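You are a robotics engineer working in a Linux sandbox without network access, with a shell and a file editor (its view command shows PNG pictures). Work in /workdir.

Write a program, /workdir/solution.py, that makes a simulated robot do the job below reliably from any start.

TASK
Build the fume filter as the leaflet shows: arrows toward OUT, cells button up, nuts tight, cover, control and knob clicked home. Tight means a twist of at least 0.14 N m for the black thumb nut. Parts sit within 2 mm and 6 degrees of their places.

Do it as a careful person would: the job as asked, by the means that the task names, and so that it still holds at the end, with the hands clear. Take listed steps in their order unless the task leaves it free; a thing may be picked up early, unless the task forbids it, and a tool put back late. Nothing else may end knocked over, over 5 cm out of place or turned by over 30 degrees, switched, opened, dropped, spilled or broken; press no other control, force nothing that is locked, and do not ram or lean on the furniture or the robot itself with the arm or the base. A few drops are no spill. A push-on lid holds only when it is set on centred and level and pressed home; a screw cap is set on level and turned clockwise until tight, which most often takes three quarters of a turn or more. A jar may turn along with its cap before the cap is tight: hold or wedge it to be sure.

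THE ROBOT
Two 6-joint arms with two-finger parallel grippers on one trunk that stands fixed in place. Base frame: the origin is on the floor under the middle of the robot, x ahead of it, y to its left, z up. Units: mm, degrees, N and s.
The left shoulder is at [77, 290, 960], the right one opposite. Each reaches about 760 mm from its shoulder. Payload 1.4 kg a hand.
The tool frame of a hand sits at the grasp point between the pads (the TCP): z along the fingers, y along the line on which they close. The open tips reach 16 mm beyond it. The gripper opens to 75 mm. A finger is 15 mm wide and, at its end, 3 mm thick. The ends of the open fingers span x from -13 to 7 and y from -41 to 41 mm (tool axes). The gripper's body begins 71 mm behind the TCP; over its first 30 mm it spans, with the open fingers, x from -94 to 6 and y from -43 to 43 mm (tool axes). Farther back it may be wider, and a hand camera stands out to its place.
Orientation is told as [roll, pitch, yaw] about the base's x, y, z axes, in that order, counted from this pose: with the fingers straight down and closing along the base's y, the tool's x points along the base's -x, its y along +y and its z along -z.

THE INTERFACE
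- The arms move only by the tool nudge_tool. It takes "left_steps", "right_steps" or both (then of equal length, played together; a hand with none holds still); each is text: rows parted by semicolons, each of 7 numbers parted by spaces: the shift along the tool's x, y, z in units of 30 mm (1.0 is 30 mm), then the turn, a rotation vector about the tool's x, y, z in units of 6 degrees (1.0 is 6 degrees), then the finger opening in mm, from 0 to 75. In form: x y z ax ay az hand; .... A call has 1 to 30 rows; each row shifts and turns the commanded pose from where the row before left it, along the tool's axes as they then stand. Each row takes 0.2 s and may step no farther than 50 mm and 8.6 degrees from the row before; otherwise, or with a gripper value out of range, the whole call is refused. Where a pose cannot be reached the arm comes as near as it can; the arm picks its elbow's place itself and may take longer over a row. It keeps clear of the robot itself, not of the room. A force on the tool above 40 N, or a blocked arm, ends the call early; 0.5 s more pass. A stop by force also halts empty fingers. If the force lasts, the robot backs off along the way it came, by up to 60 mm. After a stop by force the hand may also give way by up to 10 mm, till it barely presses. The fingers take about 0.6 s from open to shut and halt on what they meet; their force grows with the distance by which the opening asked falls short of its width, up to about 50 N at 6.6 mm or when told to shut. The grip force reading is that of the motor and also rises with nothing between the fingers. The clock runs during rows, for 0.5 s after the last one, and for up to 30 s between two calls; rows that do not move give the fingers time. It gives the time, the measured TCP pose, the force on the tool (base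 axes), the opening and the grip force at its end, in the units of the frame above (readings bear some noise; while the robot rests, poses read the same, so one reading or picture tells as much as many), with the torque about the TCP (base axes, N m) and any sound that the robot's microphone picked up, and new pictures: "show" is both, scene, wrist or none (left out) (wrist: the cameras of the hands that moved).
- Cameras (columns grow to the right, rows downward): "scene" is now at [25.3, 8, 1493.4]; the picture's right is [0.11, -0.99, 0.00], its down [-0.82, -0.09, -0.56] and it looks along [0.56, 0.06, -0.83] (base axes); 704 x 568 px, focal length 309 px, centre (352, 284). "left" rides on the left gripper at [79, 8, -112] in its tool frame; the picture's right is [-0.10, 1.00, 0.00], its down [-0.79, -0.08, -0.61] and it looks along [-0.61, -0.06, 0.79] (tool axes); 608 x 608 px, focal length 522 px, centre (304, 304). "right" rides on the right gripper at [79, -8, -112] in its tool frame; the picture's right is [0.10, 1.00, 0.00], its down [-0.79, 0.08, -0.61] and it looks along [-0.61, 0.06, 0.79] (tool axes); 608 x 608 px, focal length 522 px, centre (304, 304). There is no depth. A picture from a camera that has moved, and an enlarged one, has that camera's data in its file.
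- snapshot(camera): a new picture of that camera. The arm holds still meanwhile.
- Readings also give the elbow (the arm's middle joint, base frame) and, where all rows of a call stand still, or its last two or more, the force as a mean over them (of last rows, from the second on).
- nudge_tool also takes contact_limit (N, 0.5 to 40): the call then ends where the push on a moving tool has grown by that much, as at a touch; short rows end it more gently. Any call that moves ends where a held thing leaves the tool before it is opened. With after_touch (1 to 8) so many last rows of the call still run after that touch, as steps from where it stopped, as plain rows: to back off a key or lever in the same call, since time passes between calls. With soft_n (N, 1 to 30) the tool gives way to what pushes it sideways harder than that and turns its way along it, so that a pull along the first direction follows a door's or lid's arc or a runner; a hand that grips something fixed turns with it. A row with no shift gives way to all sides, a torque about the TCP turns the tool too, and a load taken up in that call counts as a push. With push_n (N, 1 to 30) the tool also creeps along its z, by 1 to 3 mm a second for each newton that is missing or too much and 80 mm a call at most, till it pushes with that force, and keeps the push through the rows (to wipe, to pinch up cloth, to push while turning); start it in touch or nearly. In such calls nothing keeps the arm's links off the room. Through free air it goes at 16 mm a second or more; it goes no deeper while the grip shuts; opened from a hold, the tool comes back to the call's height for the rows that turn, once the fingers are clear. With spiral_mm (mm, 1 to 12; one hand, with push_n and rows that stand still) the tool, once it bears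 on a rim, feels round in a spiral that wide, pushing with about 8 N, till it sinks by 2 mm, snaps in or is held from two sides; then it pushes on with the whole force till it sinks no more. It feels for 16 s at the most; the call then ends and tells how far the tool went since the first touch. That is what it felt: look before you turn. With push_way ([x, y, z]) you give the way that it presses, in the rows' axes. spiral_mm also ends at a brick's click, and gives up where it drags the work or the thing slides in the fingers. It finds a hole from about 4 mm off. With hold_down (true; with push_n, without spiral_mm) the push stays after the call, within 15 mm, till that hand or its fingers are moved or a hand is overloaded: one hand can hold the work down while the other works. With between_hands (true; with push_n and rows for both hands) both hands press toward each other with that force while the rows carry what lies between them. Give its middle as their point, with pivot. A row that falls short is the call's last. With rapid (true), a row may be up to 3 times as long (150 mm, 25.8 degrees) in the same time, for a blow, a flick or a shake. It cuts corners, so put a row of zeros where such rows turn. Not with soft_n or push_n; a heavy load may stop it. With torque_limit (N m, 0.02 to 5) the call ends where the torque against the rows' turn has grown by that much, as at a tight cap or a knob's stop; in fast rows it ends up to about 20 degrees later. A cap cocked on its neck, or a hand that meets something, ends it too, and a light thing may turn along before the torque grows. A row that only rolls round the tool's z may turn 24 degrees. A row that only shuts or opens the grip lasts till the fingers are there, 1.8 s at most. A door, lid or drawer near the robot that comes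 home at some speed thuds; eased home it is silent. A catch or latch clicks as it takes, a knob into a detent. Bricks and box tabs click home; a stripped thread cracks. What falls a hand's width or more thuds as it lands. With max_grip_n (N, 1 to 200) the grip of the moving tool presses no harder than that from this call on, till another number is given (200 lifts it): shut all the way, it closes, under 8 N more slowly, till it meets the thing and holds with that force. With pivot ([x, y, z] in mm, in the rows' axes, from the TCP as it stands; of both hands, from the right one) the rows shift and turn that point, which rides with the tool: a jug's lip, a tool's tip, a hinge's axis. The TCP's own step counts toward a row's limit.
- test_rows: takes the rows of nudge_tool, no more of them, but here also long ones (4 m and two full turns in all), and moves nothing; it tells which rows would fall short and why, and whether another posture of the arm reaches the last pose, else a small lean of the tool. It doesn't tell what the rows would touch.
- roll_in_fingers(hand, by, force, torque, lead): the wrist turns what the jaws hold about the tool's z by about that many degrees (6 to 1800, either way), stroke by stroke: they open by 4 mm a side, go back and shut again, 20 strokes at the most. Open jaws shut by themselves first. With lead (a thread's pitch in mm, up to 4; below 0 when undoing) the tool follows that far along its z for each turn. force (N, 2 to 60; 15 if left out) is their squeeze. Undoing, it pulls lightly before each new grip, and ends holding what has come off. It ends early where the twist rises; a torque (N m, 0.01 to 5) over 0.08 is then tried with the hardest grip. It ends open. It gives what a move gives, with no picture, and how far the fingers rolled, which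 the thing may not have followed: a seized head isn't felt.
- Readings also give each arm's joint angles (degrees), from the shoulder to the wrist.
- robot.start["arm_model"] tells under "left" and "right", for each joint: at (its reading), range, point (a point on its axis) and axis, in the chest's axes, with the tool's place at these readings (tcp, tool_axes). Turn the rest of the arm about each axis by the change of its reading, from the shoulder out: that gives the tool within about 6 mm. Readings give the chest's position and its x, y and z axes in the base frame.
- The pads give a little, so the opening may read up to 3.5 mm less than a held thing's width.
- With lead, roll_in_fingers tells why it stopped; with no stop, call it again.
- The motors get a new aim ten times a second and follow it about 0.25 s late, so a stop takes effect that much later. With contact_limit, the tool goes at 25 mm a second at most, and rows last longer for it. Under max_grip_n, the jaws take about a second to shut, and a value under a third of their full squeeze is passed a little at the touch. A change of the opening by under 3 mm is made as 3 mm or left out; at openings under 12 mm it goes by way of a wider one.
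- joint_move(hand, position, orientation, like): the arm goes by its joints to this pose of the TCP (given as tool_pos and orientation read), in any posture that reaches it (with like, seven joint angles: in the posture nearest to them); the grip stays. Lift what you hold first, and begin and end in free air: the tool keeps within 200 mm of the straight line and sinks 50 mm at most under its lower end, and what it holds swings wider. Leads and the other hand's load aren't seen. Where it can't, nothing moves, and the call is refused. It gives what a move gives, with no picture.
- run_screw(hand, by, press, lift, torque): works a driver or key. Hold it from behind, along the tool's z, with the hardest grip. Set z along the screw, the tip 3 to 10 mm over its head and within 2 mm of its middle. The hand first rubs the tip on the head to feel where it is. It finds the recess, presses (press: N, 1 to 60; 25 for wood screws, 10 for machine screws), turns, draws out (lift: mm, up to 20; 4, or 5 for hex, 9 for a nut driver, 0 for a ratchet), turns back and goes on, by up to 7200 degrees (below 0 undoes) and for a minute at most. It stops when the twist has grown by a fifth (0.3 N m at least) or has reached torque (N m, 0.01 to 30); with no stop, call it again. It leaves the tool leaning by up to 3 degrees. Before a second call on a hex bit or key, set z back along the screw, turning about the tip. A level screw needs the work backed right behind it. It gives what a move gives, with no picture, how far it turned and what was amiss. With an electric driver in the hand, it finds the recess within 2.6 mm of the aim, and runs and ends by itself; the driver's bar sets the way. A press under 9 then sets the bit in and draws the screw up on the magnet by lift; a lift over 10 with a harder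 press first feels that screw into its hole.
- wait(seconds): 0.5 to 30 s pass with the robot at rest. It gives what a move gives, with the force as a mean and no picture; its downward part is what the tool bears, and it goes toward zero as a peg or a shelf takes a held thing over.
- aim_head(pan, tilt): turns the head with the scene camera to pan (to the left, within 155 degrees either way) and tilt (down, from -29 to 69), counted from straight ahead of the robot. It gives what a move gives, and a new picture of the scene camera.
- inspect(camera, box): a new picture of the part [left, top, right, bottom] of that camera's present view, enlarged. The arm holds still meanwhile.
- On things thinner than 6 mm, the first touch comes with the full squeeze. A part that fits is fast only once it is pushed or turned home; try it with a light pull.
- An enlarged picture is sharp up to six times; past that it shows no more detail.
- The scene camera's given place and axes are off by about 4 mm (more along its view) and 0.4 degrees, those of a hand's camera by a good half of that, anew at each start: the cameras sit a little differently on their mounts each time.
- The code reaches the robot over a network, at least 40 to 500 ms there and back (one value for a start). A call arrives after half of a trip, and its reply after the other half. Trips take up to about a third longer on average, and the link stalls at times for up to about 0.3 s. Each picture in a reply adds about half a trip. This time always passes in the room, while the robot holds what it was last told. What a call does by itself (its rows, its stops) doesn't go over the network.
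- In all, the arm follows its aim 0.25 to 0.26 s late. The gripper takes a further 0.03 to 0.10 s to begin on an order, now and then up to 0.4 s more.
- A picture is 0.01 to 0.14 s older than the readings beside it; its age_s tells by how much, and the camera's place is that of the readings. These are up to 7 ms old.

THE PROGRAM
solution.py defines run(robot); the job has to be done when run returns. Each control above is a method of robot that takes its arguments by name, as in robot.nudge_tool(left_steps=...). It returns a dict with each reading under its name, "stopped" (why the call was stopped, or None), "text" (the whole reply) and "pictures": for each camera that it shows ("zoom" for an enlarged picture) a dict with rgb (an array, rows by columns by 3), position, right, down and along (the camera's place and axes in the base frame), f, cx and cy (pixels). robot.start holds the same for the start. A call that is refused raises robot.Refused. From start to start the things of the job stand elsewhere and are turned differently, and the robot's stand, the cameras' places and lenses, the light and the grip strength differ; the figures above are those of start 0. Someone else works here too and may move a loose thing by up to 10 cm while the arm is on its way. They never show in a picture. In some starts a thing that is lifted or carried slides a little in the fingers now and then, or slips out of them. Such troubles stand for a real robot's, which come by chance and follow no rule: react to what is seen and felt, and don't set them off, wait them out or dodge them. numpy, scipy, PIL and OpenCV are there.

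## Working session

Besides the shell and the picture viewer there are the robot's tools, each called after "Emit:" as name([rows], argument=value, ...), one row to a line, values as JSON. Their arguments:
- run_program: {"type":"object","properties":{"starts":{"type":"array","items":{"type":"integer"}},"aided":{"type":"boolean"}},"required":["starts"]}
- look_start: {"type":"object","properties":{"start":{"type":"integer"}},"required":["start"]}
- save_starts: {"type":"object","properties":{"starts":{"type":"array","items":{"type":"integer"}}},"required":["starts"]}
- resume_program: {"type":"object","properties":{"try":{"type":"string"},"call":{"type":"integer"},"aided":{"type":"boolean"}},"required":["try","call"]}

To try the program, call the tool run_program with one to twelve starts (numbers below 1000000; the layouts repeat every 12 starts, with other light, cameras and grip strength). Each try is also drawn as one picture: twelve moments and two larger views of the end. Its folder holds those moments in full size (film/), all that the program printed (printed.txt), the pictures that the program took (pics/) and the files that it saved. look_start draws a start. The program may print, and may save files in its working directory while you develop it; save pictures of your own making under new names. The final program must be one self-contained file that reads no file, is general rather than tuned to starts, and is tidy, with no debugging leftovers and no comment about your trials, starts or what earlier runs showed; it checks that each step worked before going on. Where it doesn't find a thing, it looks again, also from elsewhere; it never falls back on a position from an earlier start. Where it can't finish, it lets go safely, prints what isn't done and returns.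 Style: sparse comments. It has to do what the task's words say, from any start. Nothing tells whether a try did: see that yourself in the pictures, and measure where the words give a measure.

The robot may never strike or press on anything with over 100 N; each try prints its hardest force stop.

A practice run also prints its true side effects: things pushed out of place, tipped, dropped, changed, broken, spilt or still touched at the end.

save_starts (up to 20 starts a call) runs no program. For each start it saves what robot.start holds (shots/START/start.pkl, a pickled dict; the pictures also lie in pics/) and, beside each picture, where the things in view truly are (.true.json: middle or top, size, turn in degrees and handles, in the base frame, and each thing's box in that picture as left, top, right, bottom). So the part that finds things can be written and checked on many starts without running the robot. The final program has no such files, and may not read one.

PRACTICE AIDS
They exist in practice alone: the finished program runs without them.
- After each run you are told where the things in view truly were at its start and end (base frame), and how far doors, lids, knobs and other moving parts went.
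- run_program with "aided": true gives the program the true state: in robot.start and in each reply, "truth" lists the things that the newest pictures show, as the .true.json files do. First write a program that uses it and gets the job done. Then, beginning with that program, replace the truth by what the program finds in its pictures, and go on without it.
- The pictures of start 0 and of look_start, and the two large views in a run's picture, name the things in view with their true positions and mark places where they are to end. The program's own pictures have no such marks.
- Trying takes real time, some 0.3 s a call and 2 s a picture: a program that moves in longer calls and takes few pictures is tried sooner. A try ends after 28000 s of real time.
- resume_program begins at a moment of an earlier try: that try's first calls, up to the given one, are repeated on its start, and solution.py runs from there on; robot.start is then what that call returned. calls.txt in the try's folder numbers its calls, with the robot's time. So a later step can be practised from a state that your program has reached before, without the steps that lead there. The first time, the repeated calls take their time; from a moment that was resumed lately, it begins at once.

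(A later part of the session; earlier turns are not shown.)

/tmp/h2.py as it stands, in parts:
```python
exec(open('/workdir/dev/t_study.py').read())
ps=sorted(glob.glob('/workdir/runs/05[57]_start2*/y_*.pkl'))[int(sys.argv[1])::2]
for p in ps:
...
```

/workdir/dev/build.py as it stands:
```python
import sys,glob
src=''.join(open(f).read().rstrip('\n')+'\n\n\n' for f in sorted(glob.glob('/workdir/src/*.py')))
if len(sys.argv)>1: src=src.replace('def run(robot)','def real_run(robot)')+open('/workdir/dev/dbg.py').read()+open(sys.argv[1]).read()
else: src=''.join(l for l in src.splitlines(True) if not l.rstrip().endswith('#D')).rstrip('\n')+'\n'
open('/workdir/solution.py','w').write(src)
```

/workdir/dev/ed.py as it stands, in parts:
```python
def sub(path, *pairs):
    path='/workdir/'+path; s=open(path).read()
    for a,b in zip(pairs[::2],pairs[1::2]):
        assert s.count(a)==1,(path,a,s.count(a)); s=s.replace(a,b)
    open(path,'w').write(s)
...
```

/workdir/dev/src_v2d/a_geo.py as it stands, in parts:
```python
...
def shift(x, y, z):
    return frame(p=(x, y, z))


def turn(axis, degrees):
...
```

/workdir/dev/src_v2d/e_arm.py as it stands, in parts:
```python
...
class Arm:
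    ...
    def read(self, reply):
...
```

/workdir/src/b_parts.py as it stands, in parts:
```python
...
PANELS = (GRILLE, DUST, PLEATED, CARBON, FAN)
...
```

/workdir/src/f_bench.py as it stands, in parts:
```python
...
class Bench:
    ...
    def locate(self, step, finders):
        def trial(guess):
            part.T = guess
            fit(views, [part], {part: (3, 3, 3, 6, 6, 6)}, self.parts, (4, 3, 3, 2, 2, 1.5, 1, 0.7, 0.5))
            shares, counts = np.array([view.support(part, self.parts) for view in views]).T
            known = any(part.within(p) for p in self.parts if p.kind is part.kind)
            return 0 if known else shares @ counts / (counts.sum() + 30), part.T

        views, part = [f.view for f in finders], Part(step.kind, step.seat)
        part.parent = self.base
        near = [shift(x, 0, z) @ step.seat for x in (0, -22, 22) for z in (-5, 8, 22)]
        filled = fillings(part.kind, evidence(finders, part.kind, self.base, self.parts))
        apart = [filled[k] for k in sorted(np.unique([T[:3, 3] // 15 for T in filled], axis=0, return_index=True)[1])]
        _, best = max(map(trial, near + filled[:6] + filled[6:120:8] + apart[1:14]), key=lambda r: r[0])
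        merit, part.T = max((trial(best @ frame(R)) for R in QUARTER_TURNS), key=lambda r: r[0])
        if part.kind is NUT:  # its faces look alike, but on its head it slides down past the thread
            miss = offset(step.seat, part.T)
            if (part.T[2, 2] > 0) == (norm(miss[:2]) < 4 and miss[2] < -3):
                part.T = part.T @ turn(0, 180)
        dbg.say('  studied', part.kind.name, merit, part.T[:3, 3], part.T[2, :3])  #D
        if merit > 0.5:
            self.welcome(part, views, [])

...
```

```bash
cd /workdir; cat > /tmp/e.py <<'EOF'
exec(open('/workdir/dev/ed.py').read())
sub('src/f_bench.py','''        near = [shift(x, 0, z) @ step.seat for x in (0, -22, 22) for z in (-5, 8, 22)]
''','''        near = [shift(x, 0, z) @ step.seat @ turn(0, roll) for x in (0, -22, 22)
                for z, roll in ((-5, 0), (8, 0), (22, 0), (10, 38), (10, -38))]
''','''for p in self.parts if p.kind is part.kind)''','''for p in self.parts if p.kind in (part.kind, *PANELS))''')
EOF
python /tmp/e.py; sed -i "s#runs/05\[57\]_start2\*#runs/05[578]_start*#" /tmp/h2.py; python /tmp/h2.py 0 > /tmp/r0.txt 2>&1 & python /tmp/h2.py 1 > /tmp/r1.txt 2>&1; wait; sort /tmp/r0.txt /tmp/r1.txt | sed 's/ own.*//'
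```

```text
t184/y_0187 grille [([-63.0, 10.0, 40.0], 34)] merit 0.56 [-62.  11.  40.]
t184/y_0302 grille [([59.0, 14.0, 41.0], 41)] merit 0.69 [59. 14. 41.]
t184/y_0393 dust filt [([-25.0, 6.0, 23.0], 62)] merit 0.25 [-21. -13.  48.]
t184/y_0480 dust filt [([-25.0, 6.0, 23.0], 62)] merit 0.28 [-22. -13.  47.]
t184/y_0566 dust filt [([-25.0, 6.0, 23.0], 62)] merit 0.23 [-29. -13.  25.]
t184/y_0652 dust filt [([-25.0, 6.0, 23.0], 62)] merit 0.66 [-25.   7.  23.]
t185/y_0219 grille [([-60.0, 11.0, 40.0], 38)] merit 0.60 [-60.  11.  40.]
t185/y_0341 grille [([59.0, 11.0, 40.0], 31)] merit 0.67 [59. 11. 40.]
t185/y_0503 pleated f [([-20.0, 8.0, 40.0], 33)] merit 0.62 [-20.   9.  40.]
t185/y_0640 carbon ca [([0.0, 7.0, 40.0], 29)] merit 0.72 [ 0.  8. 39.]
t198/y_0313 dust filt [([-42.0, 10.0, 40.0], 33)] merit 0.61 [-42.  10.  40.]
t198/y_0389 dust filt [([-44.0, 11.0, 31.0], 0)] merit 0.62 [-45.  10.  31.]
t198/y_0543 pleated f [([-19.0, 11.0, 41.0], 42)] merit 0.62 [-18.  10.  40.]
t198/y_0704 carbon ca [([4.0, 8.0, 41.0], 50)] merit 0.67 [ 5.  9. 40.]
t198/y_0758 carbon ca [([4.0, 8.0, 41.0], 50)] merit 0.68 [ 5.  9. 40.]
t203/y_0335 dust filt [([-46.0, 9.0, 40.0], 33)] merit 0.63 [-45.   9.  40.]
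t203/y_0476 dust filt [([-44.0, 10.0, 31.0], 0)] merit 0.59 [-45.  10.  31.]
t203/y_0609 pleated f [([-24.0, 11.0, 40.0], 31)] merit 0.66 [-24.  12.  40.]
t204/y_0477 speed con [([46.0, -39.0, 22.0], 90)] merit 0.53 [ 45. -44.  21.]
t204/y_0563 speed con [([46.0, -39.0, 22.0], 90)] merit 0.53 [ 46. -44.  21.]
t204/y_0649 speed con [([46.0, -39.0, 22.0], 90)] merit 0.54 [ 45. -44.  21.]
t204/y_0688 speed con [([45.0, -39.0, 18.0], 90)] merit 0.55 [ 44. -44.  17.]
t204/y_0868 thumb nut [([-2.0, 36.0, 72.0], 30)] merit 0.61 [-2. 36. 72.]
t205/y_0310 cell [([-29.0, -46.0, 24.0], 0)] merit 0.61 [-44.  14.  15.]
t205/y_0364 speed con [] merit 0.41 [ 42. -39.  24.]
t205/y_0450 speed con [] merit 0.39 [ 42. -39.  24.]
t205/y_0536 speed con [] merit 0.39 [ 42. -39.  24.]
t205/y_0622 speed con [] merit 0.33 [ 44. -44.  13.]
t205/y_0928 thumb nut [([-0.0, 52.0, 81.0], 0)] merit 0.38 [-48. -26.  20.]
t205/y_1015 thumb nut [([-0.0, 52.0, 81.0], 0)] merit 0.45 [-54. -26.  16.]
t205/y_1102 thumb nut [([-0.0, 52.0, 81.0], 0)] merit 0.38 [-47. -26.  22.]
t205/y_1191 thumb nut [([-0.0, 52.0, 81.0], 0)] merit 0.33 [-50. -26.  16.]
t209/y_0233 cell [([-29.0, -47.0, 24.0], 0)] merit 0.67 [-45. -23.  35.]
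t214/y_0231 cell [([-22.0, -39.0, 30.0], 69)] merit 0.65 [-23. -40.  29.]
t214/y_0329 hood [([23.0, 15.0, 47.0], 4)] merit 0.53 [22. 16. 48.]
t214/y_0495 damper ri [([-1.0, 52.0, 65.0], 0)] merit 0.21 [ 21. -29.  63.]
t214/y_0654 thumb nut [([17.0, 29.0, 67.0], 180)] merit 0.62 [16. 30. 67.]
t214/y_0718 thumb nut [([21.0, 29.0, 67.0], 180)] merit 0.62 [21. 29. 67.]
t214/y_0817 thumb nut [([1.0, -33.0, 75.0], 180)] merit 0.63 [  0. -33.  74.]
t214/y_0918 thumb nut [([0.0, -32.0, 75.0], 180)] merit 0.63 [ -0. -32.  74.]
t214/y_1070 thumb nut [([2.0, -33.0, 75.0], 180)] merit 0.63 [  1. -33.  74.]
t214/y_1217 knob [] merit 0.27 [ 39. -42.  27.]
t214/y_1366 knob [] merit 0.26 [ 17. -53.  24.]
t214/y_1515 knob [] merit 0.27 [ 17. -53.  23.]
t214/y_1664 knob [] merit 0.19 [ 21. -43.  56.]
t215/y_0719 thumb nut [([1.0, 52.0, 75.0], 0)] merit 0.65 [  0. -32.  74.]
```

```bash
cd /workdir; python dev/build.py; python /tmp/lint.py; md5sum solution.py; wc -l solution.py; awk 'length>120' solution.py | head; grep -n "dbg\|#D\|open(\|pickle\|truth" solution.py; head -30 solution.py; grep -n "#" solution.py | grep -v "# -----" | cut -c1-170; cp solution.py dev/final_v3.py; cp -r src dev/src_v3
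```

```text
lines 2101 long [] False False False False False
unused defs ['run']
unused names ['_']
undefined []
attrs never read set()
[] 0
210ce536cf418c058e7d9534d555fdec  solution.py
2101 solution.py
"""Builds the fume filter: finds the parts by colour and outline, brings the base within
reach, and sets each part in by the hand cameras, checking every step."""
import itertools
from types import SimpleNamespace

import cv2
import numpy as np
from scipy.linalg import block_diag
from scipy.ndimage import map_coordinates, uniform_filter
from scipy.spatial import ConvexHull
from scipy.spatial.transform import Rotation

DEG = np.pi / 180
UP = np.array([0.0, 0.0, 1.0])
norm = np.linalg.norm


class Changed(Exception):
    """Things are not where they were thought to be."""


class Failed(Exception):
    """The job cannot be finished."""


# ---------------------------------------------------------------- frames

def frame(R=None, p=(0, 0, 0)):
    T = np.eye(4)
    if R is not None:
504:# log(red / green), log(blue / green) and the range of log brightness, all against the table's
650:VOXELS = VOXEL * np.moveaxis(np.mgrid[-40:41, -36:37, :35], 0, -1)  # the room round the base
695:# joint zeros, tool mount, stand, sag of the joints that bear weight, and what holds only near the last look
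777:    # what the readings mean
861:    # the hand's room
885:    # moving
968:        self.call('wait', seconds=0.5)  # the joints creep a little after a move
1038:            except Changed:  # a part that gives way all at once can set off the force stop
1081:# how freely a fit may shift (mm) and turn (degrees) a part
1283:        if part.kind is NUT:  # its faces look alike, but on its head it slides down past the thread
1319:    # looking with a hand
1349:        def ends():  # of a panel that is seen edge on, mainly the short edges tell whether it stands on a corner
1440:WALL = -460  # the wrists keep left of this, as the bench stands in a corner
1514:        self.balked = []  # poses of the hand from which a part could not be taken
1554:        blind = 3 * (grasp.width > 40)  # held by its length, a part hides its seat from the camera
1743:        if arm.gap < arm.opening - 1:  # fingers that are wedged between the neighbours would lift them
1802:    # the base
1840:            short = np.clip(site[:2, 3] - self.base.world[:2, 3], -10, 10)  # by the give of the joints
1848:    # seating
1903:            if part.kind is RING:  # it swings in the fingers if it is pushed about
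1907:        if aside() > 7:  # it has caught on an edge and swung in the fingers
2029:    # the whole job
```

```bash
cd /workdir; diff <(cat dev/final_v2.py) solution.py | grep -v "^---" | cut -c1-150 | head -230; cat dev/verify.py
```

```text
8a9
> from scipy.ndimage import map_coordinates, uniform_filter
280,281c281,282
< GRILLE = Kind('grille', panel_shape(10), 'slate', 'z', badge=BARS)
< DUST = Kind('dust filter', panel_shape(12), 'green', 'z')
> GRILLE = Kind('grille', panel_shape(10), 'slate', 'z', squeeze=40, badge=BARS)
> DUST = Kind('dust filter', panel_shape(12), 'green', 'z', squeeze=40)
283,284c284,285
< CARBON = Kind('carbon cartridge', panel_shape(15), 'orange', 'z')
< FAN = Kind('fan', panel_shape(20, 1.8), 'black', bite=9, badge=ARROWS[20])
> CARBON = Kind('carbon cartridge', panel_shape(15), 'orange', 'z', squeeze=40)
> FAN = Kind('fan', panel_shape(20, 1.8), 'black', squeeze=40, bite=9, badge=ARROWS[20])
293,294c294,295
< NUT = Kind('thumb nut', Shape([drum(11, -6.5, 6.5, top=0.4, foot=0.4)], [outline(circle(4.2, 6.5, n=16))]),
<            'black', 'x', True, bite=9)
> NUT = Kind('thumb nut', Shape([drum(11, -6.5, 6.5, top=0.4, foot=0.4)],
>                               [outline(circle(4.2, z, n=16)) for z in (6.5, -6.5)]), 'black', '', True, bite=9)
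330a332,334
>     def within(self, other):
>         return other.shape.distance(apply(inv(other.world), self.world[None, :3, 3]))[0] < 0
> 
373a378,387
>     def shows(self, P, others):
>         """Which of the points are in the picture and not behind one of the others."""
>         u, depth = self.project(P)
>         shown, eye = self.inside(u) & (depth > 20), self.camera.world[:3, 3]
>         for other in others:
>             if shown.any():
>                 A = inv(other.world)
>                 shown[shown] = ~other.shape.hides(apply(A, eye), apply(A, P[shown]), other.grow)
>         return shown
> 
381,388c395
<         u, depth = self.project(apply(W, E[:, :3]))
<         E = E[self.inside(u) & (depth > 20)]
<         for other in [node] + [o for o in others if o is not node]:
<             if len(E):
<                 A = inv(other.world)
<                 grow = -0.2 if other is node else other.grow
<                 E = E[~other.shape.hides(apply(A, eye), apply(A @ W, E[:, :3]), grow)]
<         return E
>         return E[self.shows(apply(W, E[:, :3]), [node] + [o for o in others if o is not node])]
415,416c422,424
<     def support(self, node, others, slack=0.45):
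<         """The share of the node's expected edges that the picture shows, and their number."""
>     def support(self, node, others, slack=0.45, along=None):
>         """The share of the node's expected edges that the picture shows, and their number.
>         along: only the edges that run along this axis of the node."""
417a426
>         E = E if along is None else E[abs(E[:, 3 + along]) > 0.7]
426,431c435
<         u, depth = self.project(P)
<         shown = self.inside(u) & (depth > 20)
<         for other in others:
<             A = inv(other.world)
<             shown &= ~other.shape.hides(apply(A, eye), apply(A, P), other.grow)
<         if shown.mean() < 0.95 or angle(W[:3, :3] @ badge.normal, eye - P.mean(0)) > 72:
>         if self.shows(P, others).mean() < 0.95 or angle(W[:3, :3] @ badge.normal, eye - P.mean(0)) > 72:
433c437,438
<         return badge.rate(cv2.remap(self.tone, u.reshape(*U.shape, 2).astype(np.float32), None, cv2.INTER_LINEAR))
>         u = self.project(P)[0].reshape(*U.shape, 2)
>         return badge.rate(cv2.remap(self.tone, u.astype(np.float32), None, cv2.INTER_LINEAR))
543c548
<     def __init__(self, view, level, arms):
>     def __init__(self, view, level, arms, known=()):
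549a555
>         near &= covered(view, known) == 0
637c643
<             if all(k.shape.distance(apply(inv(k.world), T[None, :3, 3]))[0] >= 0 for k in known):
>             if not any(map(part.within, known)):
642a649,686
> VOXEL = 3
> VOXELS = VOXEL * np.moveaxis(np.mgrid[-40:41, -36:37, :35], 0, -1)  # the room round the base
> 
> 
> def evidence(finders, kind, base, known):
>     """For each voxel, how far the views agree that it lies in a part of this kind."""
>     P = apply(base.world, VOXELS).reshape(-1, 3)
>     total = np.zeros(len(P))
>     for finder in finders:
>         vote = (1.5 * finder.paint(kind.colour) * (1 - finder.paint('grey')) - 0.5 - 1.5 * finder.bare) * ~finder.blind
>         shown = finder.view.shows(P, known)
>         x, y = finder.view.project(P[shown])[0].round().astype(int).T
>         total[shown] += vote[y, x]
>     return total.reshape(VOXELS.shape[:3])
> 
> 
> def fillings(kind, field, n=300):
>     """Poses on the base in which a part holds much of the evidence, climbed to from random ones. The best first."""
>     def held(R, centres):
>         P = np.einsum('nij,mj->nmi', R.as_matrix(), body) + centres[:, None] - VOXELS[0, 0, 0]
>         return map_coordinates(field, np.moveaxis(P, -1, 0) / VOXEL, order=1, cval=-2).mean(1)
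> 
>     rng = np.random.default_rng(0)
>     body = rng.uniform(kind.shape.low, kind.shape.high, (900, 3))
>     body = body[kind.shape.distance(body) < 0][:250]
>     odds = np.maximum(uniform_filter(field, int(kind.size.min() / VOXEL)), 0.01).ravel() ** 3
>     centres = VOXELS.reshape(-1, 3)[rng.choice(len(odds), n, p=odds / odds.sum())].astype(float)
>     R = Rotation.from_quat(rng.normal(size=(n, 4)))
>     scores = held(R, centres)
>     for step in np.geomspace(1, 0.1, 100):
>         turned = Rotation.from_rotvec(rng.normal(0, 0.5 * step, (n, 3))) * R
>         shifted = centres + rng.normal(0, 6 * step, (n, 3))
>         better = (new := held(turned, shifted)) > scores
>         R = Rotation.from_quat(np.where(better[:, None], turned.as_quat(), R.as_quat()))
>         centres[better], scores[better] = shifted[better], new[better]
>     return [frame(R[k].as_matrix(), centres[k]) for k in np.argsort(-scores) if scores[k] > 0]
> 
> 
1035a1080
> QUARTER_TURNS = Rotation.create_group('O').as_matrix()
1080c1125
<     def welcome(self, part, view, arms):
>     def welcome(self, part, views, arms):
1083c1128
<             part.T = min((part.T @ A for A in ROLLS), key=lambda T: norm(offset(self.lost[part.kind], T)[3:]))
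>             part.T = part.T @ min(ROLLS, key=lambda A: norm(offset(self.lost[part.kind], part.world @ A)[3:]))
1085c1130,1131
<         view.orient(part, self.parts + arms)
>         for view in views:
>             view.orient(part, self.parts + arms)
1172a1219,1221
>     def lost_at_base(self, kind):
>         return kind in self.missing() and kind in self.lost and norm(self.lost[kind][:2, 3] - self.base.T[:2, 3]) < 150
> 
1183c1232,1236
<         """Searches the head's view for a part that is not known yet."""
>         """Searches the head's view for a part that is not known yet. One on the base could pass for one behind it."""
>         def behind_base(part):
>             eye, point = apply(inv(self.base.T), [finder.view.camera.world[:3, 3], part.T[:3, 3]])
>             return PLINTH.hides(eye, point[None], 0)[0]
> 
1188,1189c1241,1242
<             if part and part.merit > SURE:
<                 return self.welcome(part, near.view, finder.arms)
>             if part and part.merit > SURE and not (self.lost_at_base(kind) and behind_base(part)):
>                 return self.welcome(part, [near.view], finder.arms)
1201c1254
<                 return self.welcome(part, finder.view, arm.body())
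>                 return self.welcome(part, [finder.view], arm.body())
1203a1257,1289
>     def study(self, step):
>         """Looks at the base from four sides for the step's part, in case it has come to lie there."""
>         finders = []
>         for arm, roll in zip(np.repeat(self.arms, 2), (-80, 0, 0, 80)):
>             self.turn_to(arm, 75)
>             arm.travel(arm.upright(self.base.T[:3, 3] + 135 * UP, roll) @ shift(30, 0, 0), self.floor)
>             finders.append(Finder(self.look(arm, None), self.level, arm.body(), self.parts))
>             finders[-1].view.camera = Node(inv(self.base.T) @ arm.camera.world, self.base)
>         self.locate(step, finders)
> 
>     def locate(self, step, finders):
>         def trial(guess):
>             part.T = guess
>             fit(views, [part], {part: (3, 3, 3, 6, 6, 6)}, self.parts, (4, 3, 3, 2, 2, 1.5, 1, 0.7, 0.5))
>             shares, counts = np.array([view.support(part, self.parts) for view in views]).T
>             known = any(part.within(p) for p in self.parts if p.kind in (part.kind, *PANELS))
>             return 0 if known else shares @ counts / (counts.sum() + 30), part.T
> 
>         views, part = [f.view for f in finders], Part(step.kind, step.seat)
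>         part.parent = self.base
>         near = [shift(x, 0, z) @ step.seat @ turn(0, roll) for x in (0, -22, 22)
>                 for z, roll in ((-5, 0), (8, 0), (22, 0), (10, 38), (10, -38))]
>         filled = fillings(part.kind, evidence(finders, part.kind, self.base, self.parts))
>         apart = [filled[k] for k in sorted(np.unique([T[:3, 3] // 15 for T in filled], axis=0, return_index=True)[1])]
>         _, best = max(map(trial, near + filled[:6] + filled[6:120:8] + apart[1:14]), key=lambda r: r[0])
>         merit, part.T = max((trial(best @ frame(R)) for R in QUARTER_TURNS), key=lambda r: r[0])
>         if part.kind is NUT:  # its faces look alike, but on its head it slides down past the thread
>             miss = offset(step.seat, part.T)
>             if (part.T[2, 2] > 0) == (norm(miss[:2]) < 4 and miss[2] < -3):
>                 part.T = part.T @ turn(0, 180)
>         if merit > 0.5:
>             self.welcome(part, views, [])
> 
1249c1335
<         return SEATED if part.seat is not None else ASKEW if part.parent or leans(part.T) else LYING
>         return SEATED if part.parent else ASKEW if leans(part.T) else LYING
1251,1252c1337,1338
<     def best_of(self, view, part, guesses, freedom, others):
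<         """Fits the part from each guess and keeps the pose that the picture bears out best."""
>     def best_of(self, view, part, guesses, freedom, others, bonus=lambda: 0):
>         """Fits the part from each guess and keeps the pose that the picture bears out best. Returns its score."""
1257,1258c1343,1345
<             results.append((share * count / (count + 8), part.T))
<         part.T = max(results, key=lambda r: r[0])[1]
>             results.append((share * count / (count + 8) + bonus(), part.T))
>         score, part.T = max(results, key=lambda r: r[0])
>         return score
1261,1263c1348,1352
<         """How high over its seat the picture shows the part; infinite if it is not in its guide.
<         The part is left as it is seen."""
<         parent, found = part.parent, part.world
>         """How high over its seat the picture shows the part; infinite if it is not in its guide."""
>         def ends():  # of a panel that is seen edge on, mainly the short edges tell whether it stands on a corner
>             return view.support(part, others, along=0)[0] if part.kind in PANELS else 0
> 
>         parent, before = part.parent, inv(self.base.world) @ part.world
1265,1269c1354,1362
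<         self.best_of(view, part, [raised(seat, h) for h in (0, 3, 6, 10, 15, 20)], GUIDED, others)
<         share, miss = view.support(part, others)[0], offset(seat, part.T)
<         guided = share >= 0.4 and norm(miss[:2]) < 1.8 and norm(miss[3:5]) < 4
<         if not guided:
<             self.best_of(view, part, [inv(self.base.world) @ found, part.T], ASKEW, others)
>         score = self.best_of(view, part, [raised(seat, h) for h in (0, 3, 6, 10, 15, 20)], GUIDED, others, ends)
>         share, miss, level = view.support(part, others)[0], offset(seat, part.T), part.T
>         guided = share >= 0.4 and miss[2] > -4 and norm(miss[:2]) < 1.8 and norm(miss[3:5]) < 4
>         if guided and part.kind in PANELS and parent is self.base:
>             on_corner = [raised(seat, 10) @ shift(0, -2 * s, 0) @ turn(0, s * roll)
>                          for s in (1, -1) for roll in (10, 20, 32, 44)]
>             gain = self.best_of(view, part, [level] + on_corner, ASKEW, others, ends) - score
>             guided = gain < 0.25 or norm(offset(seat, part.T)[3:]) < 7
>         part.T = level if guided else before
1281c1374,1375
<             self.best_of(view, load, [moved(start, np.array(x)) for x in slides], SLID, others)
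>             swings = [shift(0, 0, TIP - 5) @ turn(1, a) @ shift(0, 0, 5 - TIP) @ start for a in range(-60, 61, 8)]
>             self.best_of(view, load, [moved(start, np.array(x)) for x in slides] + swings, SLID, others)
1549,1551d1642
<         turns, now = rightings(part), levelled(part.world)
<         useful = [g for g in grasps(part) if any((now @ A @ g.T)[2, 2] < STEEP for A in turns)]
< 
1553,1559c1644,1656
<             options = [(g.cost + cost, arm, g) for g in useful for arm in self.arms
<                        if (T @ g.T)[2, 0] < 0 and (cost := strain(arm, T @ g.T)) is not None]
<             return next((cost for cost, arm, g in sorted(options, key=lambda o: o[0])[:12]
<                          if self.take_cost(arm, part, T, g)), np.inf)
< 
<         plan = self.detour(part, self.places(part, turns=turns))
<         return plan if cost_of(plan) < 18 else min(plan, self.detour(part, self.places(part), onward), key=cost_of)
>             options = [(rest + cost, rest, arm, g) for rest, arm, g in useful
>                        if (cost := strain(arm, T @ g.T)) is not None]
"""verify.py RUN start:x,y,yaw ... -> /tmp/m.jpg : per start, the last hand picture before the cover, before the hood, and the last close view."""
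import sys, glob, json, cv2, numpy as np
sys.path.insert(0, '/workdir/dev'); from grid import grid
def proj(c, P):
    d = np.asarray(P, float) - c['position']; z = d @ c['along']
    return np.c_[c['cx'] + c['f'] * (d @ c['right']) / z, c['cy'] + c['f'] * (d @ c['down']) / z], z
def hue_at(im, u):
    h, w = im.shape[:2]; u = u[(u[:, 0] > 0) & (u[:, 0] < w - 1) & (u[:, 1] > 0) & (u[:, 1] < h - 1)].astype(int)
    return cv2.cvtColor(im, cv2.COLOR_BGR2HSV)[u[:, 1], u[:, 0]]
def crop(im, c, P, mm, name):
    u, z = proj(c, [P]); half = mm / 2 * c['f'] / z[0]
    M = np.array([[200 / half, 0, 200 - u[0, 0] * 200 / half], [0, 200 / half, 200 - u[0, 1] * 200 / half]])
    out = cv2.warpAffine(im, M, (400, 400), flags=cv2.INTER_CUBIC)
    out = (255 * (out / 255.) ** 0.75).astype(np.uint8)
    cv2.putText(out, name, (3, 12), 0, .45, (0, 255, 255)); return out
tiles = []
for arg in sys.argv[2:]:
    s, rest = arg.split(':'); x, y, yaw = map(float, rest.split(',')); a = np.radians(yaw)
    W = lambda p: np.array([x + p[0] * np.cos(a) - p[1] * np.sin(a), y + p[0] * np.sin(a) + p[1] * np.cos(a), 740 + p[2]])
    files = sorted(glob.glob(f'runs/{sys.argv[1]}_start{s}/pics/*.png'), key=lambda f: int(f.split('/')[-1].split('_')[0]))
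    pics = [(f, json.load(open(f[:-3] + 'json'))) for f in files if not f.endswith('scene.png')]
    best = {}
    for f, c in pics:
        if c['position'][2] > 1200: best['head'] = f, c; continue
        im = None
        for key, P, pts, lo, hi in (('cells', (-42, -47, 40), [(-42 + i, -47 + j, 44) for i in (-15, 0, 15) for j in (-6, 6)], 118, 160),
                                    ('panels', (-22, 10, 56), [(i, 10 + j, 56) for i in (-2, 2) for j in (-12, 0, 12)], 4, 24),
                                    ('fan', (40, 10, 56), [(i, 10 + j, 56) for i in (17, 21) for j in (-12, 0, 12)], 4, 24)):
            u, z = proj(c, [W(P)])
            if z[0] < 0 or abs(u[0, 0] - 304) > 230 or not 30 < u[0, 1] < 400 or c['f'] > 600: continue
            im = cv2.imread(f) if im is None else im
            t = hue_at(im, proj(c, [W(p) for p in pts])[0])
            if len(t) and ((t[:, 0] > lo) & (t[:, 0] < hi) & (t[:, 1] > 60)).mean() > (-1 if key == 'cells' else 0.75):
                if key == 'cells':
                    q = proj(c, [W((-42 + 13 * e + 6 * np.cos(b), -47 + 6 * np.sin(b), 40)) for e in (1, -1) for b in np.arange(12) * np.pi / 6])[0]
                    t2 = hue_at(im, q)
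                    hs = cv2.cvtColor(im, cv2.COLOR_BGR2HSV); yy, xx = int(u[0, 1]), int(u[0, 0])
                    win = hs[max(yy - 60, 0):yy + 60, max(xx - 60, 0):xx + 60]
                    if ((win[..., 0] > 20) & (win[..., 0] < 35) & (win[..., 1] > 120)).mean() > 0.01: continue
                    if ((win[..., 0] > 122) & (win[..., 0] < 155) & (win[..., 1] > 80)).mean() < 0.02: continue
                else:
                    hs = cv2.cvtColor(im, cv2.COLOR_BGR2HSV)[150:450, 150:450]
                    if ((hs[..., 0] > 80) & (hs[..., 0] < 95) & (hs[..., 1] > 120)).mean() > 0.1: continue
                best[key] = f, c
        best['last'] = f, c
    for key, P, mm in (('cells', (-42, -47, 35), 100), ('panels', (-10, -5, 50), 150), ('fan', (25, -5, 50), 150), ('head', (0, 0, 45), 230)):
        if key in best:
            f, c = best[key]; tiles.append(crop(cv2.imread(f), c, W(P), mm, f'{s} {key} ' + f.split('/')[-1][:-4]))
        else: tiles.append(np.zeros((400, 400, 3), np.uint8))
grid(tiles, 4, 330)
```

```bash
cd /workdir; md5sum solution.py dev/final_v3.py dev/final_v2.py; wc solution.py; ls runs | tail -5
```

```text
210ce536cf418c058e7d9534d555fdec  solution.py
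210ce536cf418c058e7d9534d555fdec  dev/final_v3.py
e4756587b20b83a947c1463d01d125a1  dev/final_v2.py
  2101  13554 102993 solution.py
057_start218
058_start184
058_start185
058_start198
058_start203
```

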